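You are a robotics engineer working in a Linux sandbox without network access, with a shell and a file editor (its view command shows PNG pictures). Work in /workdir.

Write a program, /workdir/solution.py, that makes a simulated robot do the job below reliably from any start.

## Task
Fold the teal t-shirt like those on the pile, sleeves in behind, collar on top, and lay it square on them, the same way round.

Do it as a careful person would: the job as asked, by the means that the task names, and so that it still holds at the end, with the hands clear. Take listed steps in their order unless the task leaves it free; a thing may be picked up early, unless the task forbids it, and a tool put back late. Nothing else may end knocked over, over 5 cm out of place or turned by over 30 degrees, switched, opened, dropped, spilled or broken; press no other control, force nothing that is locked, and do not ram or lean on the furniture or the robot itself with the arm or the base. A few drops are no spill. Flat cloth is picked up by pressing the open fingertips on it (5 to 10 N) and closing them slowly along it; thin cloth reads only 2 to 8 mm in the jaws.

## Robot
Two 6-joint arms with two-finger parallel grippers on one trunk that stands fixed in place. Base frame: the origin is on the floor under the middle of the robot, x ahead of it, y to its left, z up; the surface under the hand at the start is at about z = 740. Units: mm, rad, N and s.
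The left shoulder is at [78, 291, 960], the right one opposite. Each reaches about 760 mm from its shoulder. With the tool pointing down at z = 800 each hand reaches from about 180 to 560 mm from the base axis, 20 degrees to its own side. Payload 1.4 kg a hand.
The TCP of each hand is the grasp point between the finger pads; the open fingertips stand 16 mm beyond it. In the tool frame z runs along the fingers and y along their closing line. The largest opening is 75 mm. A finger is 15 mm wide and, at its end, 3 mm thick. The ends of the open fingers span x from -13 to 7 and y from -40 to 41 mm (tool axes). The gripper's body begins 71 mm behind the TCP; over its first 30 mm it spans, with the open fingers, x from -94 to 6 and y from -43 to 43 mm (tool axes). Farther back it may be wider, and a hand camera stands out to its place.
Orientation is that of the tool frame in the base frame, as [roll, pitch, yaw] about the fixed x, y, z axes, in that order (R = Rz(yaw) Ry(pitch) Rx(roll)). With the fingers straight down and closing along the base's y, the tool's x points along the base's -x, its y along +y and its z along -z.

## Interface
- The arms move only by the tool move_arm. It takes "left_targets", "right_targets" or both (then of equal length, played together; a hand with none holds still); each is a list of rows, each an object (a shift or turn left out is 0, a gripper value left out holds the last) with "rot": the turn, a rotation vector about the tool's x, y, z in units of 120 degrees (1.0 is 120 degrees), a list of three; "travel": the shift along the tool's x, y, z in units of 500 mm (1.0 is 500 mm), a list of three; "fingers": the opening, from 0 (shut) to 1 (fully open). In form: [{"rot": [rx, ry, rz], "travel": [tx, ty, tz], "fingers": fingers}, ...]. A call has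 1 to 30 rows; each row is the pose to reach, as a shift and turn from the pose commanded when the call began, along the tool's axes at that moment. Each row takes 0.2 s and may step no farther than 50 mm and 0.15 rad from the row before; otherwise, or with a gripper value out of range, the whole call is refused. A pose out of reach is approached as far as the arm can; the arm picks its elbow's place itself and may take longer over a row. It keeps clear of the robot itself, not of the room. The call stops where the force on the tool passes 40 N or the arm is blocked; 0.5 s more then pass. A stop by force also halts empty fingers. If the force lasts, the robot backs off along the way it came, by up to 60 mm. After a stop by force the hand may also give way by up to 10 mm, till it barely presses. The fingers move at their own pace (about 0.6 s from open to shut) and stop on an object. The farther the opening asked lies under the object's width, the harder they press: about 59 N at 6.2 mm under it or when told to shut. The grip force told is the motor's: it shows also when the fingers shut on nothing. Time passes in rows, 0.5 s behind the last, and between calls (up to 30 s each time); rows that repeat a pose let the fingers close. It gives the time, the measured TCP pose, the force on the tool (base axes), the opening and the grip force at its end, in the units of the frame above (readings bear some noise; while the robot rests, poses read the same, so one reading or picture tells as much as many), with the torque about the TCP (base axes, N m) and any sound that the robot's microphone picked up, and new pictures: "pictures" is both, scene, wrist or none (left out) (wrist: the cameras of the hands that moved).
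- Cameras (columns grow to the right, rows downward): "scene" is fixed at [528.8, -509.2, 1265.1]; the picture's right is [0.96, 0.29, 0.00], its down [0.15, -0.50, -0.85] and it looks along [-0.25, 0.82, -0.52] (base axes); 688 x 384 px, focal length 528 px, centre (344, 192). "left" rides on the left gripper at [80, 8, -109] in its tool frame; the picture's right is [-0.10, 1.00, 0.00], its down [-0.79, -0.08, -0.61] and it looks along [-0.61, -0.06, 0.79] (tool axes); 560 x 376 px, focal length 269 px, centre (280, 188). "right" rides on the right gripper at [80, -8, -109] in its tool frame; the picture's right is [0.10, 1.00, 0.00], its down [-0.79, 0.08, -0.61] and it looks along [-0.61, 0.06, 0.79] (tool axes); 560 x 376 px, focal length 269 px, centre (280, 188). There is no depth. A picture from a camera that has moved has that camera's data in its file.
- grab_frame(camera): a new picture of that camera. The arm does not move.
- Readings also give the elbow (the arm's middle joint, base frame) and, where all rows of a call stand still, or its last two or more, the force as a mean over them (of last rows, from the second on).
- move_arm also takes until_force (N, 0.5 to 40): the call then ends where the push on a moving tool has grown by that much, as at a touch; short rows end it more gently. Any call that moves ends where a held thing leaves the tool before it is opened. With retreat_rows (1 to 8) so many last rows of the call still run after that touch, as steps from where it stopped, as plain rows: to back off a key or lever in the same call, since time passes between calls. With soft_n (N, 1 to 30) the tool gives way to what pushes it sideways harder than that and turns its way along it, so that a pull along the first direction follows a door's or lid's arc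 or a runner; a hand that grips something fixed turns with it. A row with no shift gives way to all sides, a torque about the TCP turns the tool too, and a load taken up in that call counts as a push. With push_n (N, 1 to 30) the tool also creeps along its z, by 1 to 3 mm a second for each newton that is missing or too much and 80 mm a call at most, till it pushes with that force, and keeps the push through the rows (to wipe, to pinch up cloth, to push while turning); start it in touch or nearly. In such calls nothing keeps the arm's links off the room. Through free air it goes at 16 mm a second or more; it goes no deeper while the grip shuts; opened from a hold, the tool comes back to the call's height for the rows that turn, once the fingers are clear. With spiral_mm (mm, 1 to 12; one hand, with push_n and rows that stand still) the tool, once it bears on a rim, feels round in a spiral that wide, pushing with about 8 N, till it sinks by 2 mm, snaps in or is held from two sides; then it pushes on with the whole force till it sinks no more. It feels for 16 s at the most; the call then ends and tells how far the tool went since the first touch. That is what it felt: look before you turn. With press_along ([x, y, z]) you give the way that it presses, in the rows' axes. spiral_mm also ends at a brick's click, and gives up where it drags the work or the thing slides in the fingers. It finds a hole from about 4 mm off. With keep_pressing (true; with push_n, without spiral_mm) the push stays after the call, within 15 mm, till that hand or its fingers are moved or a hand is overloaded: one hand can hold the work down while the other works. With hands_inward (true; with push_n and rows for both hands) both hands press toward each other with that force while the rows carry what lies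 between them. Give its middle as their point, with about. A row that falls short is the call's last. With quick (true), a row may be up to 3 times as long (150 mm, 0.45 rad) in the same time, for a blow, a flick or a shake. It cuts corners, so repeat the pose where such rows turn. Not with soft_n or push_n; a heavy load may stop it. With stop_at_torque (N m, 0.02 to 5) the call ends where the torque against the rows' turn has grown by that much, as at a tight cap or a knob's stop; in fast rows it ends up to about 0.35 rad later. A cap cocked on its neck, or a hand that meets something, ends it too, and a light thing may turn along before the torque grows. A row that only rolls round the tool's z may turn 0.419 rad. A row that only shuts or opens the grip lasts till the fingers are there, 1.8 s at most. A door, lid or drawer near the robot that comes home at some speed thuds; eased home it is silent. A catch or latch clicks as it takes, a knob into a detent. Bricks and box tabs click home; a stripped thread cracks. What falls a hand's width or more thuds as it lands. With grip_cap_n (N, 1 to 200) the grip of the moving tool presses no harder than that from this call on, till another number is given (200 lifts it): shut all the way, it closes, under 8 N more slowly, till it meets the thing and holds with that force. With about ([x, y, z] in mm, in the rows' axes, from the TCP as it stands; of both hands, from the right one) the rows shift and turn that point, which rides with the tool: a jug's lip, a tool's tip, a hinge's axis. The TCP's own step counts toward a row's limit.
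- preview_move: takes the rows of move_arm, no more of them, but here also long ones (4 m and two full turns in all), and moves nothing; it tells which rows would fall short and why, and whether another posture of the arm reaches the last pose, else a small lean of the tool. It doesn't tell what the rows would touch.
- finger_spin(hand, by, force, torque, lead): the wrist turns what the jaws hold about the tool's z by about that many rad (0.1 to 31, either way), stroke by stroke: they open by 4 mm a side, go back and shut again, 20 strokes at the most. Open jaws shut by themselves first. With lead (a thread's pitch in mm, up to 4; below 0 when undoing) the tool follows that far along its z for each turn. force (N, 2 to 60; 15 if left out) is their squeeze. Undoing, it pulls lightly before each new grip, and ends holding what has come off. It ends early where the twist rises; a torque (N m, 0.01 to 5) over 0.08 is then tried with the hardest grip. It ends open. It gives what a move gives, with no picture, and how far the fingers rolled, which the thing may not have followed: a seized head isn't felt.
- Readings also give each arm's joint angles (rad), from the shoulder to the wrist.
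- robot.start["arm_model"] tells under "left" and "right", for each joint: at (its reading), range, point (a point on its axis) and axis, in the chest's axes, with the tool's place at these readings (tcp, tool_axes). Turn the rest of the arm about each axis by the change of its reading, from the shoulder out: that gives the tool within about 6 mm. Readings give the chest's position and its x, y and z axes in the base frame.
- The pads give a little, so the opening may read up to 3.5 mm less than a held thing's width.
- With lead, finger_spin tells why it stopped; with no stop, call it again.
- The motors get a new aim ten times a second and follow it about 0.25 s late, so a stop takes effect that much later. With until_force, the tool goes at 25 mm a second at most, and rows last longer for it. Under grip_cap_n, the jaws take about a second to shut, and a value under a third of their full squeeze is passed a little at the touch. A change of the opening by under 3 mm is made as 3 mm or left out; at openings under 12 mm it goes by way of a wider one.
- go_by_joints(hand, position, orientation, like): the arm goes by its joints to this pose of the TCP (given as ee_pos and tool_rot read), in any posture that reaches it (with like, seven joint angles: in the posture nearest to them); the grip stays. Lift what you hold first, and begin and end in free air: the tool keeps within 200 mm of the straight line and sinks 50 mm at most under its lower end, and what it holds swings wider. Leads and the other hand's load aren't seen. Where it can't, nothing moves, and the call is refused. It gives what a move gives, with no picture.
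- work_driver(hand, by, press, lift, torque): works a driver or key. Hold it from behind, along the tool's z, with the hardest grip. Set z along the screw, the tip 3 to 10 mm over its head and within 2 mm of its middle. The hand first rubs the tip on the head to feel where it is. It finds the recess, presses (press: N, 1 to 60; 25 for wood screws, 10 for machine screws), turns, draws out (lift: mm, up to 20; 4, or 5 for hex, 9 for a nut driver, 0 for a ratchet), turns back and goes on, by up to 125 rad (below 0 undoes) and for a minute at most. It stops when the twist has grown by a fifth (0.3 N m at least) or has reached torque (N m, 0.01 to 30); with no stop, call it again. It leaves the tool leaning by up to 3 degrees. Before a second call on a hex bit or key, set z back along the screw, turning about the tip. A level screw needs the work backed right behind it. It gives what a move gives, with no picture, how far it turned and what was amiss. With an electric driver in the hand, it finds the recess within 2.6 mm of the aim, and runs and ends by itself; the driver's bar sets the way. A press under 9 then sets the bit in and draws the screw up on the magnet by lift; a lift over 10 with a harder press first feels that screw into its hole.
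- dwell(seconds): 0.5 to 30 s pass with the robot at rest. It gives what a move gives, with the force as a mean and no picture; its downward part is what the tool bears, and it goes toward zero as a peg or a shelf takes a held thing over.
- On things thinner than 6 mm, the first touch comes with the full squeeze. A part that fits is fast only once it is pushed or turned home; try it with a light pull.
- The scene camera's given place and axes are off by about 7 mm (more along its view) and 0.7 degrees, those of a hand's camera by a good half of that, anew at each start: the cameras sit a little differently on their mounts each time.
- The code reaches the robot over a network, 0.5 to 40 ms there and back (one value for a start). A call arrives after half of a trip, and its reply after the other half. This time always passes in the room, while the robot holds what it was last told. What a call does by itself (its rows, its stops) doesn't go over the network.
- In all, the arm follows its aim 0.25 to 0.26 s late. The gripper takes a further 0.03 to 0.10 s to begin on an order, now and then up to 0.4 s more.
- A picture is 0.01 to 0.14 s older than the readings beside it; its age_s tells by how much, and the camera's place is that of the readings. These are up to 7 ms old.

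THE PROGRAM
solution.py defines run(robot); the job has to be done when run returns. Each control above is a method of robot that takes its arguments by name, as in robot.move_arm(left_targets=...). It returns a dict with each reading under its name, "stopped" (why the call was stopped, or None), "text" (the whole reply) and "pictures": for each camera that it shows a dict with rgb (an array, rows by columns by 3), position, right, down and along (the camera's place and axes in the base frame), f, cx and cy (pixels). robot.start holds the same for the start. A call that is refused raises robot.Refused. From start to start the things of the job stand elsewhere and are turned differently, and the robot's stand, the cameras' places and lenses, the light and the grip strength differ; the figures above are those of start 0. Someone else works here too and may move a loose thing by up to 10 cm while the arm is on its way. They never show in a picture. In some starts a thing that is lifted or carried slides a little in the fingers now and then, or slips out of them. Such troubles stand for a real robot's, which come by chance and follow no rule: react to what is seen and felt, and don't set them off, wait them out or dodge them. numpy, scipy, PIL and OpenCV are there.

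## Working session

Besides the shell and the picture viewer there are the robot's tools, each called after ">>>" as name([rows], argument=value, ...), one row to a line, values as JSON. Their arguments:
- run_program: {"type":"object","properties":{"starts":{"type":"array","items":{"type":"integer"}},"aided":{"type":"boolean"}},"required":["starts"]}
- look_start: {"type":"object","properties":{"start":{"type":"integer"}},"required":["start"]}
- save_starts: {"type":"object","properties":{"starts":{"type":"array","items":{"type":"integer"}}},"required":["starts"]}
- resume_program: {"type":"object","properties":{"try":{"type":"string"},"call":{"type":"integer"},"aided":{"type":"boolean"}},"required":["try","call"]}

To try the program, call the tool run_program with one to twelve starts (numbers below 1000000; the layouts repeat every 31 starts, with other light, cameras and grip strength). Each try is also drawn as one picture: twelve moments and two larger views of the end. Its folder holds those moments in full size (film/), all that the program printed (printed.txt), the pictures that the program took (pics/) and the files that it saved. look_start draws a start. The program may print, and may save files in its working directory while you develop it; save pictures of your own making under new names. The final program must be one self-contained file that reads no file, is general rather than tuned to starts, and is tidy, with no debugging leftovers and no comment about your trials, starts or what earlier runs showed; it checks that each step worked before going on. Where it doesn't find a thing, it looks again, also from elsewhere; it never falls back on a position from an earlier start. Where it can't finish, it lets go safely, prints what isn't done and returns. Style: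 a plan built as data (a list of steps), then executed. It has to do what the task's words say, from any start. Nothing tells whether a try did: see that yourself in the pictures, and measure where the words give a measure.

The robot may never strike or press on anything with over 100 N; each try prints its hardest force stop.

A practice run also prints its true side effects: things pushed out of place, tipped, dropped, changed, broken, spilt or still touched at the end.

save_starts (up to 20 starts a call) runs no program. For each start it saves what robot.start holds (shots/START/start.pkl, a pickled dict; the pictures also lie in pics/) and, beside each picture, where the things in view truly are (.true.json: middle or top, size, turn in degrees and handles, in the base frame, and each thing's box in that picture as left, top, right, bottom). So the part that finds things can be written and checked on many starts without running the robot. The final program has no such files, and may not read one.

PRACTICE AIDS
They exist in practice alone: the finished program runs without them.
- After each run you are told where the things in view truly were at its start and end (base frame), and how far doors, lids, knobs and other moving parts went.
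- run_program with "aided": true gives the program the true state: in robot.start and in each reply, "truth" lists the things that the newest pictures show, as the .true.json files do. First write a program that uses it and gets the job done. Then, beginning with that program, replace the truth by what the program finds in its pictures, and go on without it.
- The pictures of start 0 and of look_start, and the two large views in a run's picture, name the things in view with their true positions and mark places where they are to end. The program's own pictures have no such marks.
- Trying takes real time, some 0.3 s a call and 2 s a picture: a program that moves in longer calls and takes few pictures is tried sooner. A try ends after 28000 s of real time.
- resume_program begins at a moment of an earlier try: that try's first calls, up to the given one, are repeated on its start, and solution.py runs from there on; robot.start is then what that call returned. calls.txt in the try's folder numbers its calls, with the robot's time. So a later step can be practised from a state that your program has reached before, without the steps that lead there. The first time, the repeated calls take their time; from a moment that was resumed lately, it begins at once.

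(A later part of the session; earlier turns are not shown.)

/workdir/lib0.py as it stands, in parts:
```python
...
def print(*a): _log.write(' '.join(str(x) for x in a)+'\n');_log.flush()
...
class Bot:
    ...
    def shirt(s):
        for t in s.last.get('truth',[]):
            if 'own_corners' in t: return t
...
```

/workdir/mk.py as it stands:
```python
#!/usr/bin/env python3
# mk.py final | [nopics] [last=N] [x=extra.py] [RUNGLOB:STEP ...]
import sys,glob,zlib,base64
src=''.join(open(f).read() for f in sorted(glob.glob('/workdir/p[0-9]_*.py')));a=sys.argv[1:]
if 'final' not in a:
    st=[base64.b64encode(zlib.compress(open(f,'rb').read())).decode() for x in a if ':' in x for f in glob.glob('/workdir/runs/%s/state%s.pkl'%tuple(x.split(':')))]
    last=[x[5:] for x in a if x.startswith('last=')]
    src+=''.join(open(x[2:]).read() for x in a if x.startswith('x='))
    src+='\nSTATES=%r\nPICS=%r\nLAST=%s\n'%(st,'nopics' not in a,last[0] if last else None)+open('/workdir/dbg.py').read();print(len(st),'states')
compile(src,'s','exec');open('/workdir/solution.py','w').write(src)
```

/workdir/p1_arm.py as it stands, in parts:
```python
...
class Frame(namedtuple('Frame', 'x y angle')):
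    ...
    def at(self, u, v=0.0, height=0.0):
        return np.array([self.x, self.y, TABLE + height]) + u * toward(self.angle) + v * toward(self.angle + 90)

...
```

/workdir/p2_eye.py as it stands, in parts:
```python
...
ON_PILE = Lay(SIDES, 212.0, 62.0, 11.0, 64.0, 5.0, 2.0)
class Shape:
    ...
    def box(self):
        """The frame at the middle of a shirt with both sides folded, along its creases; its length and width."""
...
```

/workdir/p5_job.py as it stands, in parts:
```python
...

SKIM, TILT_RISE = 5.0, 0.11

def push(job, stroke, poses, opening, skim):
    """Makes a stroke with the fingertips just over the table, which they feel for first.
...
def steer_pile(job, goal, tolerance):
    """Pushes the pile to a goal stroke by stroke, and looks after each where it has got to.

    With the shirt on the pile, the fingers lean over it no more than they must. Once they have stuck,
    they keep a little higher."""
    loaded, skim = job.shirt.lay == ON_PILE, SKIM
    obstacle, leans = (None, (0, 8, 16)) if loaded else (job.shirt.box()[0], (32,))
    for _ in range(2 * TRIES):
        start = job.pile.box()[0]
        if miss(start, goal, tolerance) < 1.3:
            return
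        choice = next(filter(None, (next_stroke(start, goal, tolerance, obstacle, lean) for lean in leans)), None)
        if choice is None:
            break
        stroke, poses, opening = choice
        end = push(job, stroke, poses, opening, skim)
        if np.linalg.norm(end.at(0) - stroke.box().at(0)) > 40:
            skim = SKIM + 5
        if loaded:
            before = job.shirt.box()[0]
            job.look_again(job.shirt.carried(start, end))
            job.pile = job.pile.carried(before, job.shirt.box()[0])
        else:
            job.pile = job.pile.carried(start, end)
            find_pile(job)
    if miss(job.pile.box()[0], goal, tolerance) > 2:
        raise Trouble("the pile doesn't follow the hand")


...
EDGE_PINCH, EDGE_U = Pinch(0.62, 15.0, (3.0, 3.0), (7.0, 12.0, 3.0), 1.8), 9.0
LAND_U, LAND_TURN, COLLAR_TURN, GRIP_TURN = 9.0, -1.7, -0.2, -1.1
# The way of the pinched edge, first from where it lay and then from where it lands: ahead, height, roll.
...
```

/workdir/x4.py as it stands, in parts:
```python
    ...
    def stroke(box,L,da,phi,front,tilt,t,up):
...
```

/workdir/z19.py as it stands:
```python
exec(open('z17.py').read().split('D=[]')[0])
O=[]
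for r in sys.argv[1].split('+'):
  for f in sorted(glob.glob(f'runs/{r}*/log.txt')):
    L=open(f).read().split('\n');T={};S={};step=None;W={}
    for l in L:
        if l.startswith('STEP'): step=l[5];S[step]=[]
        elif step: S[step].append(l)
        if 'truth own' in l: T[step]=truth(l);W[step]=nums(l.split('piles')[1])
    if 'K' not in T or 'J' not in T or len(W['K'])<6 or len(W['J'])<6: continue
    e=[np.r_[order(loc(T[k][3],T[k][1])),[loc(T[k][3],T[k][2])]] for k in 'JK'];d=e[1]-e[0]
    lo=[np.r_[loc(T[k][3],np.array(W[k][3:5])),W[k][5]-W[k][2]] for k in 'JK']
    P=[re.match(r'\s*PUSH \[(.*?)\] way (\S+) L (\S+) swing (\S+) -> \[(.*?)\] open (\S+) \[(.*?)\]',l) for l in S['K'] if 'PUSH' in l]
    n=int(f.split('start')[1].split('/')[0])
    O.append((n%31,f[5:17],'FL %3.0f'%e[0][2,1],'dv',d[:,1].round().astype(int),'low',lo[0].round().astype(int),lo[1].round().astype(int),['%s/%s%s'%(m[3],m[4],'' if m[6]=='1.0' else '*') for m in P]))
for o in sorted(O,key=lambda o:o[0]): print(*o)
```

```bash
cd /workdir; python3 - <<'E'
s=open('p5_job.py').read()
def rep(a,b):
    global s
    assert s.count(a)==1,a;s=s.replace(a,b)
rep("LAND_U, LAND_TURN, COLLAR_TURN, GRIP_TURN = 9.0, -1.7, -0.2, -1.1","LAND_U, LAND_TURN, COLLAR_TURN, GRIP_TURN = 9.0, -2.2, -0.22, -0.5")
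rep('''    loaded, skim = job.shirt.lay == ON_PILE, SKIM
    obstacle, leans = (None, (0, 8, 16)) if loaded else (job.shirt.box()[0], (32,))
''','''    loaded, stuck = job.shirt.lay == ON_PILE, False
    obstacle, leans, skim = (None, (0, 8, 16), LOADED_SKIM) if loaded else (job.shirt.box()[0], (32,), SKIM)
''')
rep('''        end = push(job, stroke, poses, opening, skim)
        if np.linalg.norm(end.at(0) - stroke.box().at(0)) > 40:
            skim = SKIM + 5
''','''        end = push(job, stroke, poses, opening, skim + 5 * stuck)
        stuck = stuck or np.linalg.norm(end.at(0) - stroke.box().at(0)) > 40
''')
rep("SKIM, TILT_RISE = 5.0, 0.11","SKIM, LOADED_SKIM, TILT_RISE = 5.0, 8.0, 0.11")
open('p5_job.py','w').write(s)
E
./mk.py nopics; python3 -c "print([(n,n%31) for n in (224,255,286,317,226,245,236,225,217,218,219,220)])"
```

```text
0 states
[(224, 7), (255, 7), (286, 7), (317, 7), (226, 9), (245, 28), (236, 19), (225, 8), (217, 0), (218, 1), (219, 2), (220, 3)]
```

>>> run_program(starts=[224,255,286,317,226,245,236,225,217,218,219,220], aided=true)

```text
start 224: the program ran to its end; ended at 326 s after 134 calls; force stops 0; side effects: none; picture: runs/079_start224/film.png
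truly, at the start (base frame, mm): teal t-shirt middle [474.0, -114.0, 742.0], its own corners (two of the hem, then the upper outer ends) [[230.0, 34.0, 742.0], [256.0, -298.0, 742.0], [608.0, -356.0, 743.0], [569.0, 147.0, 743.0]], the middle of its top edge [676.0, -98.0, 742.0], 100% lying open; folded teal t-shirt middle [388.0, -578.0, 771.0], turned -63.0 degrees; folded teal t-shirt middle [394.0, -574.0, 750.0], turned -66.0 degrees
truly, at the end (base frame, mm): teal t-shirt middle [395.0, -567.0, 793.0], its own corners (two of the hem, then the upper outer ends) [[467.0, -471.0, 787.0], [478.0, -571.0, 790.0], [419.0, -495.0, 795.0], [479.0, -579.0, 793.0]], the middle of its top edge [502.0, -521.0, 783.0], 29% lying open; folded teal t-shirt middle [402.0, -566.0, 771.0], turned -66.0 degrees; folded teal t-shirt middle [412.0, -569.0, 750.0], turned -66.0 degrees

start 255: the program ran to its end; ended at 341 s after 140 calls; force stops 0; side effects: none; picture: runs/079_start255/film.png
truly, at the start (base frame, mm): teal t-shirt middle [474.0, -114.0, 742.0], its own corners (two of the hem, then the upper outer ends) [[230.0, 34.0, 742.0], [256.0, -298.0, 742.0], [608.0, -356.0, 743.0], [569.0, 147.0, 743.0]], the middle of its top edge [676.0, -98.0, 742.0], 100% lying open; folded teal t-shirt middle [388.0, -578.0, 771.0], turned -63.0 degrees; folded teal t-shirt middle [394.0, -574.0, 750.0], turned -66.0 degrees
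truly, at the end (base frame, mm): teal t-shirt middle [400.0, -565.0, 793.0], its own corners (two of the hem, then the upper outer ends) [[474.0, -486.0, 787.0], [495.0, -560.0, 790.0], [427.0, -493.0, 796.0], [482.0, -580.0, 792.0]], the middle of its top edge [507.0, -534.0, 783.0], 28% lying open; folded teal t-shirt middle [407.0, -571.0, 771.0], turned -70.0 degrees; folded teal t-shirt middle [415.0, -567.0, 750.0], turned -71.0 degrees

start 286: the program ran to its end; ended at 320 s after 130 calls; force stops 0; side effects: none; picture: runs/079_start286/film.png
truly, at the start (base frame, mm): teal t-shirt middle [474.0, -114.0, 742.0], its own corners (two of the hem, then the upper outer ends) [[230.0, 34.0, 742.0], [256.0, -298.0, 742.0], [608.0, -356.0, 743.0], [569.0, 147.0, 743.0]], the middle of its top edge [676.0, -98.0, 742.0], 100% lying open
truly, at the end (base frame, mm): teal t-shirt middle [389.0, -577.0, 793.0], its own corners (two of the hem, then the upper outer ends) [[454.0, -488.0, 785.0], [469.0, -560.0, 790.0], [431.0, -502.0, 795.0], [474.0, -585.0, 794.0]], the middle of its top edge [499.0, -543.0, 783.0], 29% lying open; folded teal t-shirt middle [394.0, -579.0, 771.0], turned -68.0 degrees; folded teal t-shirt middle [402.0, -577.0, 750.0], turned -68.0 degrees

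start 317: the program ran to its end; ended at 293 s after 120 calls; force stops 0; side effects: none; picture: runs/079_start317/film.png
truly, at the start (base frame, mm): teal t-shirt middle [474.0, -114.0, 742.0], its own corners (two of the hem, then the upper outer ends) [[230.0, 34.0, 742.0], [256.0, -298.0, 742.0], [608.0, -356.0, 743.0], [569.0, 147.0, 743.0]], the middle of its top edge [676.0, -98.0, 742.0], 100% lying open; folded teal t-shirt middle [388.0, -578.0, 771.0], turned -63.0 degrees; folded teal t-shirt middle [394.0, -574.0, 750.0], turned -66.0 degrees
truly, at the end (base frame, mm): teal t-shirt middle [399.0, -563.0, 793.0], its own corners (two of the hem, then the upper outer ends) [[470.0, -487.0, 788.0], [494.0, -543.0, 789.0], [397.0, -490.0, 795.0], [485.0, -578.0, 792.0]], the middle of its top edge [492.0, -498.0, 783.0], 28% lying open; folded teal t-shirt middle [405.0, -561.0, 771.0], turned -55.0 degrees; folded teal t-shirt middle [413.0, -561.0, 750.0], turned -57.0 degrees

start 226: the program ran to its end; ended at 298 s after 123 calls; force stops 0; side effects: none; picture: runs/079_start226/film.png
truly, at the start (base frame, mm): teal t-shirt middle [451.0, -116.0, 742.0], its own corners (two of the hem, then the upper outer ends) [[220.0, 52.0, 742.0], [219.0, -281.0, 742.0], [564.0, -369.0, 743.0], [567.0, 136.0, 743.0]], the middle of its top edge [654.0, -117.0, 742.0], 100% lying open; folded teal t-shirt middle [498.0, -509.0, 771.0], turned -56.0 degrees; folded teal t-shirt middle [503.0, -504.0, 750.0], turned -59.0 degrees
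truly, at the end (base frame, mm): teal t-shirt middle [509.0, -500.0, 793.0], its own corners (two of the hem, then the upper outer ends) [[557.0, -424.0, 790.0], [587.0, -459.0, 791.0], [511.0, -419.0, 796.0], [593.0, -516.0, 791.0]], the middle of its top edge [607.0, -434.0, 783.0], 28% lying open; folded teal t-shirt middle [516.0, -491.0, 771.0], turned -50.0 degrees; folded teal t-shirt middle [524.0, -490.0, 750.0], turned -52.0 degrees

start 245: the program ran to its end; ended at 309 s after 131 calls; force stops 0; side effects: none; picture: runs/079_start245/film.png
truly, at the start (base frame, mm): teal t-shirt middle [491.0, -72.0, 742.0], its own corners (two of the hem, then the upper outer ends) [[227.0, 35.0, 742.0], [305.0, -288.0, 742.0], [661.0, -291.0, 743.0], [544.0, 200.0, 743.0]], the middle of its top edge [688.0, -25.0, 742.0], 100% lying open
truly, at the end (base frame, mm): teal t-shirt middle [453.0, -606.0, 793.0], its own corners (two of the hem, then the upper outer ends) [[533.0, -549.0, 788.0], [534.0, -598.0, 790.0], [492.0, -527.0, 797.0], [527.0, -634.0, 791.0]], the middle of its top edge [557.0, -556.0, 783.0], 28% lying open; folded teal t-shirt middle [458.0, -594.0, 771.0], turned -64.0 degrees; folded teal t-shirt middle [469.0, -596.0, 750.0], turned -64.0 degrees

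start 236: the program ran to its end; ended at 331 s after 140 calls; force stops 0; side effects: none; picture: runs/079_start236/film.png
truly, at the start (base frame, mm): teal t-shirt middle [521.0, -55.0, 742.0], its own corners (two of the hem, then the upper outer ends) [[300.0, 125.0, 742.0], [280.0, -207.0, 742.0], [620.0, -314.0, 743.0], [651.0, 189.0, 743.0]], the middle of its top edge [724.0, -68.0, 742.0], 100% lying open; folded teal t-shirt middle [480.0, -586.0, 771.0], turned -102.0 degrees; folded teal t-shirt middle [490.0, -588.0, 750.0], turned -104.0 degrees
truly, at the end (base frame, mm): teal t-shirt middle [471.0, -574.0, 793.0], its own corners (two of the hem, then the upper outer ends) [[562.0, -565.0, 790.0], [551.0, -601.0, 791.0], [526.0, -533.0, 794.0], [519.0, -639.0, 795.0]], the middle of its top edge [583.0, -602.0, 784.0], 27% lying open; folded teal t-shirt middle [479.0, -583.0, 771.0], turned -103.0 degrees; folded teal t-shirt middle [490.0, -593.0, 750.0], turned -103.0 degrees

start 225: the program ran to its end; ended at 278 s after 114 calls; force stops 0; side effects: none; picture: runs/079_start225/film.png
truly, at the start (base frame, mm): teal t-shirt middle [431.0, 91.0, 742.0], its own corners (two of the hem, then the upper outer ends) [[177.0, 220.0, 742.0], [228.0, -109.0, 742.0], [583.0, -141.0, 743.0], [505.0, 358.0, 743.0]], the middle of its top edge [631.0, 122.0, 742.0], 100% lying open; folded teal t-shirt middle [394.0, -436.0, 771.0], turned -62.0 degrees; folded teal t-shirt middle [400.0, -432.0, 750.0], turned -64.0 degrees
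truly, at the end (base frame, mm): teal t-shirt middle [377.0, -419.0, 793.0], its own corners (two of the hem, then the upper outer ends) [[445.0, -365.0, 790.0], [493.0, -468.0, 787.0], [412.0, -360.0, 790.0], [441.0, -460.0, 794.0]], the middle of its top edge [488.0, -383.0, 783.0], 29% lying open; folded teal t-shirt middle [390.0, -411.0, 771.0], turned -72.0 degrees; folded teal t-shirt middle [398.0, -408.0, 750.0], turned -73.0 degrees; workshop tees sign middle [730.0, -500.0, 776.0], turned -106.0 degrees

start 217: the program ran to its end; ended at 317 s after 136 calls; force stops 0; side effects: none; picture: runs/079_start217/film.png
truly, at the start (base frame, mm): teal t-shirt middle [488.0, 23.0, 742.0], its own corners (two of the hem, then the upper outer ends) [[236.0, 156.0, 742.0], [282.0, -174.0, 742.0], [637.0, -211.0, 743.0], [567.0, 289.0, 743.0]], the middle of its top edge [689.0, 51.0, 742.0], 100% lying open; folded teal t-shirt middle [380.0, -452.0, 771.0], turned -90.0 degrees; folded teal t-shirt middle [390.0, -449.0, 750.0], turned -92.0 degrees
truly, at the end (base frame, mm): teal t-shirt middle [372.0, -449.0, 793.0], its own corners (two of the hem, then the upper outer ends) [[447.0, -409.0, 789.0], [471.0, -524.0, 788.0], [420.0, -412.0, 790.0], [439.0, -507.0, 796.0]], the middle of its top edge [489.0, -450.0, 783.0], 29% lying open; folded teal t-shirt middle [383.0, -457.0, 771.0], turned -93.0 degrees; folded teal t-shirt middle [392.0, -458.0, 750.0], turned -94.0 degrees

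start 218: the program ran to its end; ended at 273 s after 120 calls; force stops 0; side effects: none; picture: runs/079_start218/film.png
truly, at the start (base frame, mm): teal t-shirt middle [507.0, -10.0, 742.0], its own corners (two of the hem, then the upper outer ends) [[286.0, 170.0, 742.0], [266.0, -163.0, 742.0], [607.0, -269.0, 743.0], [637.0, 235.0, 743.0]], the middle of its top edge [710.0, -22.0, 742.0], 100% lying open; folded teal t-shirt middle [409.0, -442.0, 771.0], turned -101.0 degrees; folded teal t-shirt middle [418.0, -444.0, 750.0], turned -104.0 degrees
truly, at the end (base frame, mm): teal t-shirt middle [397.0, -444.0, 794.0], its own corners (two of the hem, then the upper outer ends) [[488.0, -434.0, 789.0], [462.0, -482.0, 791.0], [457.0, -425.0, 790.0], [430.0, -506.0, 802.0]], the middle of its top edge [512.0, -447.0, 783.0], 27% lying open; folded teal t-shirt middle [403.0, -441.0, 771.0], turned -99.0 degrees; folded teal t-shirt middle [410.0, -451.0, 750.0], turned -100.0 degrees

start 219: the program ran to its end; ended at 266 s after 110 calls; force stops 0; side effects: none; picture: runs/079_start219/film.png
truly, at the start (base frame, mm): teal t-shirt middle [482.0, -57.0, 742.0], its own corners (two of the hem, then the upper outer ends) [[271.0, 135.0, 742.0], [233.0, -196.0, 742.0], [568.0, -320.0, 743.0], [624.0, 181.0, 743.0]], the middle of its top edge [684.0, -80.0, 742.0], 100% lying open; folded teal t-shirt middle [432.0, -429.0, 771.0], turned -117.0 degrees; folded teal t-shirt middle [441.0, -426.0, 750.0], turned -120.0 degrees
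truly, at the end (base frame, mm): teal t-shirt middle [418.0, -424.0, 793.0], its own corners (two of the hem, then the upper outer ends) [[526.0, -427.0, 786.0], [490.0, -487.0, 790.0], [485.0, -405.0, 802.0], [448.0, -502.0, 792.0]], the middle of its top edge [519.0, -473.0, 783.0], 28% lying open; folded teal t-shirt middle [427.0, -432.0, 771.0], turned -116.0 degrees; folded teal t-shirt middle [432.0, -432.0, 750.0], turned -117.0 degrees

start 220: the program ran to its end; ended at 235 s after 96 calls; force stops 0; side effects: none; picture: runs/079_start220/film.png
truly, at the start (base frame, mm): teal t-shirt middle [463.0, 68.0, 742.0], its own corners (two of the hem, then the upper outer ends) [[201.0, 179.0, 742.0], [273.0, -146.0, 742.0], [630.0, -154.0, 743.0], [520.0, 339.0, 743.0]], the middle of its top edge [661.0, 112.0, 742.0], 100% lying open; folded teal t-shirt middle [461.0, -309.0, 771.0], turned -69.0 degrees; folded teal t-shirt middle [469.0, -301.0, 750.0], turned -72.0 degrees
truly, at the end (base frame, mm): teal t-shirt middle [459.0, -313.0, 793.0], its own corners (two of the hem, then the upper outer ends) [[536.0, -264.0, 791.0], [554.0, -309.0, 790.0], [503.0, -252.0, 791.0], [526.0, -349.0, 795.0]], the middle of its top edge [568.0, -275.0, 783.0], 28% lying open; folded teal t-shirt middle [465.0, -310.0, 771.0], turned -72.0 degrees; folded teal t-shirt middle [474.0, -306.0, 750.0], turned -72.0 degrees
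```

```bash
cd /workdir; python3 z19.py 079; python3 gw.py '079*' K 6 | cut -c1-190; python3 z17.py 079 2>/dev/null | head -1 | cut -c1-130; cat runs/079*/printed.txt; grep -c NOTE runs/079*/log.txt | tr '\n' ' '
```

```text
0 079_start217 FL 109 dv [ 0  0 -1  0 -1] low [11  6  0] [ 9 -1 -1] ['150/-13', '217/4']
1 079_start218 FL  95 dv [ 2  0 -1 -4  0] low [11  6  0] [ 8 -9 -1] ['120/0', '239/-11']
2 079_start219 FL 100 dv [ 0  2  1 -1  2] low [11  5 -1] [ 4  2 -1] ['150/9', '209/-40']
3 079_start220 FL  90 dv [0 1 1 1 0] low [12  5  0] [10  1  0] ['251/10']
7 079_start224 FL  99 dv [-3  0  0 -3  0] low [12  6 -2] [ 8 -7  0] ['240/-29', '174/31', '60/14*', '39/-3*']
7 079_start255 FL 109 dv [ 0 -1 -1  0 -1] low [12  6 -1] [ 9  1 -1] ['240/-22', '171/29', '60/5', '94/11*', '48/-6*']
7 079_start286 FL 106 dv [ 0 -4 -4  0 -3] low [12  6 -1] [ 8 -1  0] ['210/-25', '209/34', '60/18*', '29/-7*']
7 079_start317 FL 100 dv [ 1 -2 -1  1 -2] low [14  6 -2] [ 7 -5 -2] ['270/-24', '159/26', '87/17*']
8 079_start225 FL  88 dv [ 0  0 -3  1 -1] low [10  6  0] [ 9  0 -1] ['180/-32', '140/41']
9 079_start226 FL  87 dv [-2 -8 -3 -2 -2] low [15  1 -3] [ 7 -4 -2] ['270/8', '99/8', '70/11*']
19 079_start236 FL 104 dv [-2  0 -1 -5 -1] low [17 -3 -4] [13 -7  0] ['180/11', '357/-34']
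28 079_start245 FL  86 dv [-6 -4 -5 -5 -5] low [15  0 -2] [ 9 -7  0] ['240/-7', '187/13', '93/11*']
079_start217 ext -109, -73   99, -83   88, 108 -116,  78 neck  105,  13 top 814 fit   -1,  -3  0.1 | low    9,  -1  -1 | pile 383,-457,-3 home 380,-452,0
079_start218 ext -105, -78  104, -83   93,  95 -107,  75 neck  109,  11 top 823 fit    5,  -0 -0.2 | low    8,  -9  -1 | pile 403,-441,-9 home 409,-442,-11
079_start219 ext -109, -85   99, -86   91, 100 -118,  75 neck  101,   3 top 812 fit    5,  -3  1.1 | low    4,   2  -1 | pile 427,-432,-26 home 432,-429,-27
079_start220 ext -107, -79   98, -98  102,  91 -104,  84 neck  109,   1 top 815 fit   12,  -6 -0.7 | low   10,   1   0 | pile 465,-310,18 home 461,-309,21
079_start224 ext -122, -74  102, -89  101,  99 -102,  84 neck  110,   0 top 817 fit    4,  -7 -2.0 | low    8,  -7   0 | pile 402,-566,24 home 388,-578,27
079_start225 ext -121, -75   90,-101   99,  86 -113,  80 neck  102,  -4 top 812 fit   -4,  -6 -2.0 | low    9,   0  -1 | pile 390,-411,18 home 394,-436,28
079_start226 ext -115, -75   94,-101   96,  84 -112,  85 neck  106, -15 top 811 fit   10,  -6 -2.7 | low    7,  -4  -2 | pile 516,-491,40 home 498,-509,34
079_start236 ext -111, -81  113, -61   89, 103 -111,  78 neck  106,   5 top 816 fit    4,  -5  0.1 | low   13,  -7   0 | pile 479,-583,-13 home 480,-586,-12
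079_start245 ext -116, -83   94,-108  100,  81 -107,  79 neck  106,  -9 top 813 fit    3, -10 -2.9 | low    9,  -7   0 | pile 458,-594,26 home 454,-630,22
079_start255 ext -110, -71  102, -89   92, 108 -112,  74 neck  107,   1 top 816 fit    4,  -2 -0.5 | low    9,   1  -1 | pile 407,-571,20 home 388,-578,27
079_start286 ext -111, -79  101,-100   95, 103 -112,  71 neck  111,  -6 top 815 fit    4,  -7 -1.4 | low    8,  -1   0 | pile 394,-579,22 home 388,-578,27
079_start317 ext -114, -75  106, -78   98,  98 -104,  79 neck  107,   2 top 816 fit    2,  -6 -1.6 | low    7,  -5  -2 | pile 405,-561,35 home 388,-578,27
12 {'far': '4.8±8.6', 'near': '1.5±3.5', 'neck': '1.3±6.6', 'farK': '3.2±9.5', 'neckK': '0.2±7.5', 't_far': '-11.3±9.3', 't_near':
runs/079_start217/log.txt:0 runs/079_start218/log.txt:0 runs/079_start219/log.txt:0 runs/079_start220/log.txt:0 runs/079_start224/log.txt:0 runs/079_start225/log.txt:0 runs/079_start226/log.txt:0 runs/079_start236/log.txt:0 runs/079_start245/log.txt:0 runs/079_start255/log.txt:0 runs/079_start286/log.txt:0 runs/079_start317/log.txt:0 
```

View /workdir/pics/m.png

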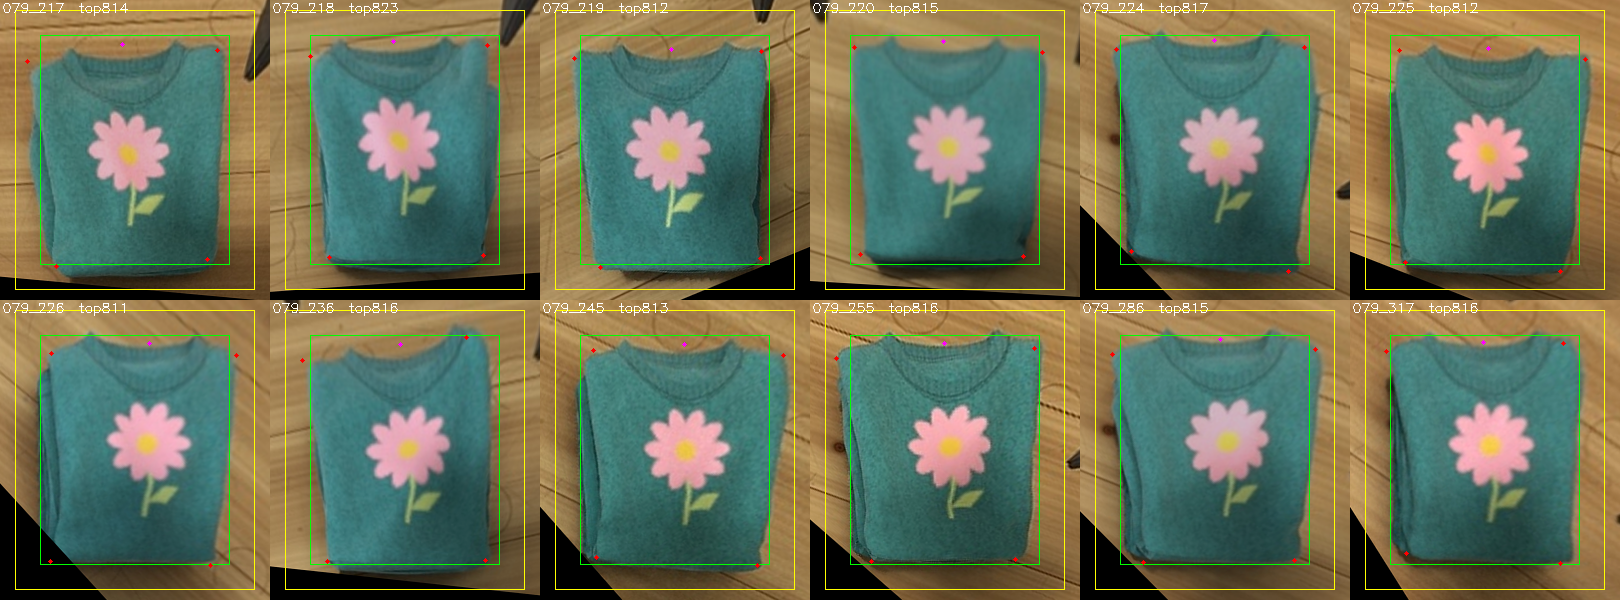

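```bash
cd /workdir && ./mk.py final && wc -l solution.py && awk 'length>120' solution.py | wc -l && grep -nE "open\(|imwrite|pickle|np\.save|truth|debug|DEBUG|\.save\(" solution.py; python -c "import ast;ast.parse(open('solution.py').read());print('ok')"; cat me.py; cp solution.py final_080.txt
```

```text
1374 solution.py
0
ok
# me.py : end truth (typed in) in the top pile shirt's frame
import numpy as np,sys
R={200:((369,-302),(488,-292),(384,-303,-89)),201:((442,-367),(554,-394),(455,-367,-106)),202:((393,-546),(503,-567),(400,-545,-99)),
203:((319,-525),(426,-569),(322,-533,-121)),204:((451,-296),(559,-349),(454,-303,-119)),205:((455,-601),(563,-641),(475,-587,-98)),
206:((416,-414),(525,-383),(430,-412,-70)),207:((361,-406),(480,-413),(368,-413,-98)),208:((490,-376),(601,-417),(503,-380,-113)),
209:((370,-360),(474,-406),(374,-362,-110)),210:((431,-496),(550,-500),(445,-494,-90)),211:((415,-466),(524,-427),(419,-462,-75))}
for k,(m,n,p) in R.items():
    a=np.radians(p[2]+90);A=np.array([[np.cos(a),np.sin(a)],[-np.sin(a),np.cos(a)]])
    m=A@(np.array(m)-p[:2]);n=A@(np.array(n)-p[:2]);d=n-m
    print(k,k%31,'mid',m.round(),'neck',n.round(),'turn %.0f'%np.degrees(np.arctan2(d[1],d[0])))
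```

>>> run_program(starts=[400,401,402,403,404,405,406,407,408,409,410,411])

```text
start 400: the program ran to its end; ended at 340 s after 141 calls; force stops 0; side effects: none; picture: runs/080_start400/film.png
truly, at the start (base frame, mm): teal t-shirt middle [491.0, -72.0, 742.0], its own corners (two of the hem, then the upper outer ends) [[227.0, 35.0, 742.0], [305.0, -288.0, 742.0], [661.0, -291.0, 743.0], [544.0, 200.0, 743.0]], the middle of its top edge [688.0, -25.0, 742.0], 100% lying open
truly, at the end (base frame, mm): teal t-shirt middle [459.0, -624.0, 793.0], its own corners (two of the hem, then the upper outer ends) [[540.0, -582.0, 791.0], [543.0, -617.0, 792.0], [517.0, -568.0, 796.0], [535.0, -654.0, 792.0]], the middle of its top edge [571.0, -610.0, 783.0], 28% lying open; folded teal t-shirt middle [466.0, -619.0, 771.0], turned -75.0 degrees; folded teal t-shirt middle [475.0, -610.0, 750.0], turned -72.0 degrees

start 401: the program ran to its end; ended at 272 s after 109 calls; force stops 0; side effects: none; picture: runs/080_start401/film.png
truly, at the start (base frame, mm): teal t-shirt middle [471.0, 99.0, 742.0], its own corners (two of the hem, then the upper outer ends) [[253.0, 282.0, 742.0], [228.0, -50.0, 742.0], [567.0, -162.0, 743.0], [604.0, 342.0, 743.0]], the middle of its top edge [673.0, 83.0, 742.0], 100% lying open; folded teal t-shirt middle [482.0, -442.0, 771.0], turned -100.0 degrees; folded teal t-shirt middle [491.0, -444.0, 750.0], turned -103.0 degrees
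truly, at the end (base frame, mm): teal t-shirt middle [462.0, -445.0, 793.0], its own corners (two of the hem, then the upper outer ends) [[554.0, -443.0, 789.0], [534.0, -500.0, 787.0], [536.0, -400.0, 792.0], [498.0, -504.0, 794.0]], the middle of its top edge [578.0, -456.0, 783.0], 28% lying open; folded teal t-shirt middle [478.0, -441.0, 771.0], turned -99.0 degrees; folded teal t-shirt middle [486.0, -451.0, 750.0], turned -99.0 degrees

start 402: the program ran to its end; ended at 225 s after 97 calls; force stops 0; side effects: none; picture: runs/080_start402/film.png
truly, at the start (base frame, mm): teal t-shirt middle [506.0, -120.0, 742.0], its own corners (two of the hem, then the upper outer ends) [[283.0, 57.0, 742.0], [267.0, -275.0, 742.0], [608.0, -378.0, 743.0], [633.0, 126.0, 743.0]], the middle of its top edge [709.0, -130.0, 742.0], 100% lying open; folded teal t-shirt middle [379.0, -407.0, 771.0], turned -102.0 degrees; folded teal t-shirt middle [389.0, -409.0, 750.0], turned -105.0 degrees
truly, at the end (base frame, mm): teal t-shirt middle [380.0, -408.0, 793.0], its own corners (two of the hem, then the upper outer ends) [[483.0, -407.0, 786.0], [448.0, -462.0, 791.0], [451.0, -387.0, 795.0], [431.0, -469.0, 793.0]], the middle of its top edge [489.0, -445.0, 783.0], 29% lying open; folded teal t-shirt middle [385.0, -406.0, 771.0], turned -105.0 degrees; folded teal t-shirt middle [391.0, -413.0, 750.0], turned -106.0 degrees

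start 403: the program ran to its end; ended at 309 s after 126 calls; force stops 0; side effects: none; picture: runs/080_start403/film.png
truly, at the start (base frame, mm): teal t-shirt middle [488.0, 23.0, 742.0], its own corners (two of the hem, then the upper outer ends) [[236.0, 156.0, 742.0], [282.0, -174.0, 742.0], [637.0, -211.0, 743.0], [567.0, 289.0, 743.0]], the middle of its top edge [689.0, 51.0, 742.0], 100% lying open; folded teal t-shirt middle [380.0, -452.0, 771.0], turned -90.0 degrees; folded teal t-shirt middle [390.0, -449.0, 750.0], turned -92.0 degrees
truly, at the end (base frame, mm): teal t-shirt middle [380.0, -447.0, 793.0], its own corners (two of the hem, then the upper outer ends) [[481.0, -420.0, 785.0], [466.0, -522.0, 787.0], [430.0, -403.0, 790.0], [419.0, -518.0, 796.0]], the middle of its top edge [496.0, -463.0, 783.0], 28% lying open; folded teal t-shirt middle [387.0, -452.0, 771.0], turned -97.0 degrees; folded teal t-shirt middle [396.0, -459.0, 750.0], turned -98.0 degrees

start 404: the program ran to its end; ended at 272 s after 116 calls; force stops 0; side effects: none; picture: runs/080_start404/film.png
truly, at the start (base frame, mm): teal t-shirt middle [507.0, -10.0, 742.0], its own corners (two of the hem, then the upper outer ends) [[286.0, 170.0, 742.0], [266.0, -163.0, 742.0], [607.0, -269.0, 743.0], [637.0, 235.0, 743.0]], the middle of its top edge [710.0, -22.0, 742.0], 100% lying open; folded teal t-shirt middle [409.0, -442.0, 771.0], turned -101.0 degrees; folded teal t-shirt middle [418.0, -444.0, 750.0], turned -104.0 degrees
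truly, at the end (base frame, mm): teal t-shirt middle [400.0, -440.0, 793.0], its own corners (two of the hem, then the upper outer ends) [[500.0, -416.0, 786.0], [481.0, -481.0, 790.0], [459.0, -402.0, 804.0], [445.0, -509.0, 797.0]], the middle of its top edge [511.0, -469.0, 783.0], 28% lying open; folded teal t-shirt middle [404.0, -442.0, 771.0], turned -99.0 degrees; folded teal t-shirt middle [412.0, -452.0, 750.0], turned -100.0 degrees

start 405: the program ran to its end; ended at 323 s after 130 calls; force stops 0; side effects: none; picture: runs/080_start405/film.png
truly, at the start (base frame, mm): teal t-shirt middle [482.0, -57.0, 742.0], its own corners (two of the hem, then the upper outer ends) [[271.0, 135.0, 742.0], [233.0, -196.0, 742.0], [568.0, -320.0, 743.0], [624.0, 181.0, 743.0]], the middle of its top edge [684.0, -79.0, 742.0], 100% lying open; folded teal t-shirt middle [432.0, -429.0, 771.0], turned -117.0 degrees; folded teal t-shirt middle [441.0, -425.0, 750.0], turned -120.0 degrees
truly, at the end (base frame, mm): teal t-shirt middle [430.0, -428.0, 793.0], its own corners (two of the hem, then the upper outer ends) [[521.0, -456.0, 790.0], [495.0, -480.0, 791.0], [513.0, -401.0, 795.0], [453.0, -503.0, 791.0]], the middle of its top edge [534.0, -477.0, 783.0], 27% lying open; folded teal t-shirt middle [438.0, -429.0, 771.0], turned -117.0 degrees; folded teal t-shirt middle [442.0, -430.0, 750.0], turned -117.0 degrees

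start 406: the program ran to its end; ended at 221 s after 96 calls; force stops 0; side effects: none; picture: runs/080_start406/film.png
truly, at the start (base frame, mm): teal t-shirt middle [463.0, 67.0, 742.0], its own corners (two of the hem, then the upper outer ends) [[201.0, 179.0, 742.0], [273.0, -146.0, 742.0], [630.0, -154.0, 743.0], [520.0, 339.0, 743.0]], the middle of its top edge [661.0, 112.0, 742.0], 100% lying open; folded teal t-shirt middle [461.0, -310.0, 771.0], turned -69.0 degrees; folded teal t-shirt middle [469.0, -301.0, 750.0], turned -72.0 degrees
truly, at the end (base frame, mm): teal t-shirt middle [456.0, -310.0, 792.0], its own corners (two of the hem, then the upper outer ends) [[535.0, -256.0, 788.0], [559.0, -339.0, 786.0], [505.0, -249.0, 791.0], [526.0, -347.0, 796.0]], the middle of its top edge [564.0, -266.0, 783.0], 29% lying open; folded teal t-shirt middle [464.0, -306.0, 771.0], turned -72.0 degrees; folded teal t-shirt middle [473.0, -303.0, 750.0], turned -73.0 degrees

start 407: the program ran to its end; ended at 267 s after 113 calls; force stops 0; side effects: none; picture: runs/080_start407/film.png
truly, at the start (base frame, mm): teal t-shirt middle [471.0, -104.0, 742.0], its own corners (two of the hem, then the upper outer ends) [[219.0, 29.0, 742.0], [264.0, -301.0, 742.0], [619.0, -339.0, 743.0], [550.0, 161.0, 743.0]], the middle of its top edge [672.0, -77.0, 742.0], 100% lying open; folded teal t-shirt middle [429.0, -439.0, 771.0], turned -68.0 degrees; folded teal t-shirt middle [437.0, -431.0, 750.0], turned -70.0 degrees
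truly, at the end (base frame, mm): teal t-shirt middle [423.0, -439.0, 793.0], its own corners (two of the hem, then the upper outer ends) [[508.0, -385.0, 790.0], [521.0, -452.0, 790.0], [460.0, -373.0, 795.0], [496.0, -474.0, 792.0]], the middle of its top edge [536.0, -417.0, 784.0], 27% lying open; folded teal t-shirt middle [435.0, -434.0, 771.0], turned -73.0 degrees; folded teal t-shirt middle [445.0, -431.0, 750.0], turned -73.0 degrees

start 408: the program ran to its end; ended at 290 s after 121 calls; force stops 0; side effects: none; picture: runs/080_start408/film.png
truly, at the start (base frame, mm): teal t-shirt middle [524.0, 79.0, 742.0], its own corners (two of the hem, then the upper outer ends) [[251.0, 162.0, 742.0], [358.0, -153.0, 742.0], [713.0, -123.0, 743.0], [552.0, 355.0, 743.0]], the middle of its top edge [716.0, 144.0, 742.0], 100% lying open; folded teal t-shirt middle [452.0, -423.0, 771.0], turned -108.0 degrees; folded teal t-shirt middle [461.0, -421.0, 750.0], turned -111.0 degrees
truly, at the end (base frame, mm): teal t-shirt middle [440.0, -423.0, 793.0], its own corners (two of the hem, then the upper outer ends) [[544.0, -430.0, 788.0], [512.0, -504.0, 788.0], [500.0, -395.0, 791.0], [476.0, -497.0, 796.0]], the middle of its top edge [548.0, -458.0, 783.0], 28% lying open; folded teal t-shirt middle [451.0, -423.0, 771.0], turned -106.0 degrees; folded teal t-shirt middle [457.0, -430.0, 750.0], turned -107.0 degrees

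start 409: the program ran to its end; ended at 250 s after 106 calls; force stops 1, the hardest at 40 N; side effects: none; picture: runs/080_start409/film.png
truly, at the start (base frame, mm): teal t-shirt middle [518.0, -87.0, 742.0], its own corners (two of the hem, then the upper outer ends) [[295.0, 90.0, 742.0], [279.0, -242.0, 742.0], [620.0, -345.0, 743.0], [645.0, 159.0, 743.0]], the middle of its top edge [721.0, -97.0, 742.0], 100% lying open; folded teal t-shirt middle [420.0, -410.0, 771.0], turned -90.0 degrees; folded teal t-shirt middle [430.0, -407.0, 750.0], turned -92.0 degrees
truly, at the end (base frame, mm): teal t-shirt middle [412.0, -394.0, 794.0], its own corners (two of the hem, then the upper outer ends) [[501.0, -370.0, 789.0], [495.0, -434.0, 790.0], [464.0, -345.0, 795.0], [470.0, -416.0, 790.0]], the middle of its top edge [531.0, -400.0, 783.0], 28% lying open; folded teal t-shirt middle [426.0, -394.0, 771.0], turned -92.0 degrees; folded teal t-shirt middle [434.0, -394.0, 750.0], turned -92.0 degrees

start 410: the program ran to its end; ended at 322 s after 130 calls; force stops 0; side effects: none; picture: runs/080_start410/film.png
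truly, at the start (base frame, mm): teal t-shirt middle [474.0, -114.0, 742.0], its own corners (two of the hem, then the upper outer ends) [[230.0, 34.0, 742.0], [256.0, -298.0, 742.0], [608.0, -356.0, 743.0], [569.0, 147.0, 743.0]], the middle of its top edge [676.0, -98.0, 742.0], 100% lying open; folded teal t-shirt middle [388.0, -578.0, 771.0], turned -63.0 degrees; folded teal t-shirt middle [394.0, -574.0, 750.0], turned -66.0 degrees
truly, at the end (base frame, mm): teal t-shirt middle [394.0, -574.0, 793.0], its own corners (two of the hem, then the upper outer ends) [[471.0, -505.0, 788.0], [485.0, -567.0, 791.0], [435.0, -500.0, 796.0], [471.0, -601.0, 791.0]], the middle of its top edge [498.0, -530.0, 783.0], 28% lying open; folded teal t-shirt middle [399.0, -574.0, 771.0], turned -66.0 degrees; folded teal t-shirt middle [407.0, -575.0, 750.0], turned -67.0 degrees

start 411: the program ran to its end; ended at 267 s after 110 calls; force stops 0; side effects: none; picture: runs/080_start411/film.png
truly, at the start (base frame, mm): teal t-shirt middle [431.0, 91.0, 742.0], its own corners (two of the hem, then the upper outer ends) [[176.0, 220.0, 742.0], [228.0, -109.0, 742.0], [583.0, -140.0, 743.0], [505.0, 358.0, 743.0]], the middle of its top edge [631.0, 123.0, 742.0], 100% lying open
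truly, at the end (base frame, mm): teal t-shirt middle [394.0, -416.0, 793.0], its own corners (two of the hem, then the upper outer ends) [[465.0, -361.0, 789.0], [508.0, -443.0, 789.0], [448.0, -353.0, 792.0], [455.0, -465.0, 799.0]], the middle of its top edge [499.0, -373.0, 783.0], 28% lying open; folded teal t-shirt middle [401.0, -411.0, 771.0], turned -72.0 degrees; folded teal t-shirt middle [409.0, -409.0, 750.0], turned -72.0 degrees; workshop tees sign middle [730.0, -500.0, 776.0], turned -106.0 degrees
```

```bash
cd /workdir && cmp solution.py final_080.txt && echo same; for s in $(seq 400 411); do echo "== $s: $(cat runs/080_start$s/printed.txt)"; done
cat > me.py <<'E'
# me.py : end truth (typed in) in the top pile shirt's frame
import numpy as np,sys
R={400:((459,-624),(571,-610),(466,-619,-75)),401:((462,-445),(578,-456),(478,-441,-99)),402:((380,-408),(489,-445),(385,-406,-105)),
403:((380,-447),(496,-463),(387,-452,-97)),404:((400,-440),(511,-469),(404,-442,-99)),405:((430,-428),(534,-477),(438,-429,-117)),
406:((456,-310),(564,-266),(464,-306,-72)),407:((423,-439),(536,-417),(435,-434,-73)),408:((440,-423),(548,-458),(451,-423,-106)),
409:((412,-394),(531,-400),(426,-394,-92)),410:((394,-574),(498,-530),(399,-574,-66)),411:((394,-416),(499,-373),(401,-411,-72))}
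for k,(m,n,p) in R.items():
    a=np.radians(p[2]+90);A=np.array([[np.cos(a),np.sin(a)],[-np.sin(a),np.cos(a)]])
    m=A@(np.array(m)-p[:2]);n=A@(np.array(n)-p[:2]);d=n-m
    print(k,k%31,'mid',m.round(),'neck',n.round(),'turn %.0f'%np.degrees(np.arctan2(d[1],d[0])))
E
python me.py; ls runs/080_start400 runs/080_start400/film; ls runs/080_start400/pics | tail -5; cat mont.py
```

```text
same
== 400: 
== 401: 
== 402: 
== 403: 
== 404: 
== 405: 
== 406: 
== 407: 
== 408: 
== 409: 
== 410: 
== 411: 
400 28 mid [-8. -3.] neck [104. -18.] turn -8
401 29 mid [-15.  -6.] neck [101.   1.] turn 4
402 30 mid [-4. -3.] neck [111. -11.] turn -4
403 0 mid [-8.  4.] neck [110.   2.] turn -1
404 1 mid [-4.  1.] neck [110. -10.] turn -6
405 2 mid [-8. -3.] neck [107.   1.] turn 2
406 3 mid [-9. -1.] neck [107.   7.] turn 4
407 4 mid [-13.  -1.] neck [102. -13.] turn -6
408 5 mid [-11.  -3.] neck [103.  -7.] turn -2
409 6 mid [-14.  -0.] neck [105.  -2.] turn -1
410 7 mid [-5.  2.] neck [108.  -0.] turn -1
411 8 mid [-8. -3.] neck [105.   6.] turn 4
runs/080_start400:
calls.txt
film
film.png
pics
printed.txt
solution.py

runs/080_start400/film:
00_0s.png
01_16s.png
02_56s.png
03_92s.png
04_120s.png
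05_155s.png
06_204s.png
07_253s.png
08_282s.png
09_307s.png
10_332s.png
11_340s.png
160_scene.png
161_right.json
161_right.png
161_scene.json
161_scene.png
import sys
from PIL import Image,ImageDraw
def mont(files,out,cols=3,w=460):
    ims=[]
    for f in files:
        i=Image.open(f).convert('RGB');h=int(w*376/560);i=i.resize((w,int(w*i.height/i.width)),Image.LANCZOS)
        c=Image.new('RGB',(w,max(h,i.height)));c.paste(i,(0,0));ImageDraw.Draw(c).text((3,3),f.split('/')[-1],fill=(255,255,0));ims.append(c)
    h=max(i.height for i in ims)
    o=Image.new('RGB',(w*cols,h*((len(ims)+cols-1)//cols)))
    for k,i in enumerate(ims): o.paste(i,(k%cols*w,k//cols*h))
    o.save(out)
if __name__=='__main__':
    mont(sys.argv[3:],'/workdir/pics/m.png',int(sys.argv[1]),int(sys.argv[2]))
```

View /workdir/runs/080_start409/film.png

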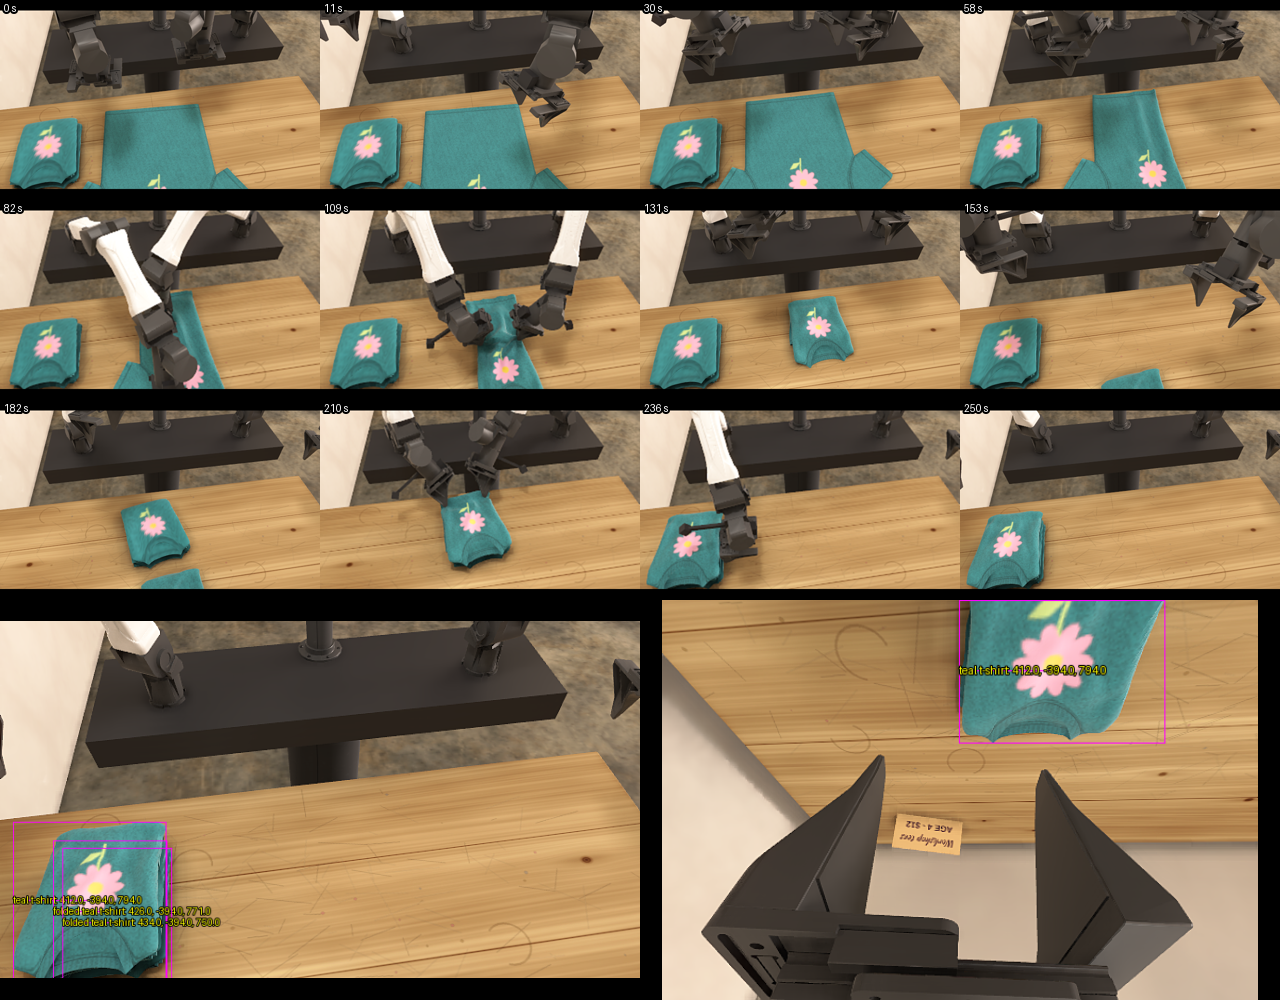

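```bash
cd /workdir && grep -n -i -B3 -A3 "stop" runs/080_start409/calls.txt | cut -c1-260 | head -60; echo; tail -25 runs/080_start409/calls.txt | cut -c1-200
fs=""; for s in $(seq 400 411); do f=$(ls runs/080_start$s/pics/*_right.png | tail -1); cp $f pics/e$s.png; fs="$fs pics/e$s.png"; done; python mont.py 4 460 $fs
```

```text
82 192.2 s move_arm
83 193.7 s move_arm
84 195.1 s move_arm
85 196.6 s move_arm
86 198.9 s move_arm
87 201.3 s move_arm
88 204.0 s move_arm
89 209.6 s move_arm
90 210.6 s move_arm
91 211.7 s move_arm
92 214.3 s move_arm
93 217.9 s move_arm
94 221.3 s move_arm
95 223.4 s move_arm
96 225.2 s move_arm
97 228.0 s move_arm
98 230.2 s move_arm
99 231.9 s move_arm
100 236.1 s move_arm
101 237.1 s move_arm
102 238.4 s move_arm
103 243.0 s move_arm
104 246.5 s move_arm
105 248.6 s move_arm
106 250.2 s move_arm
```

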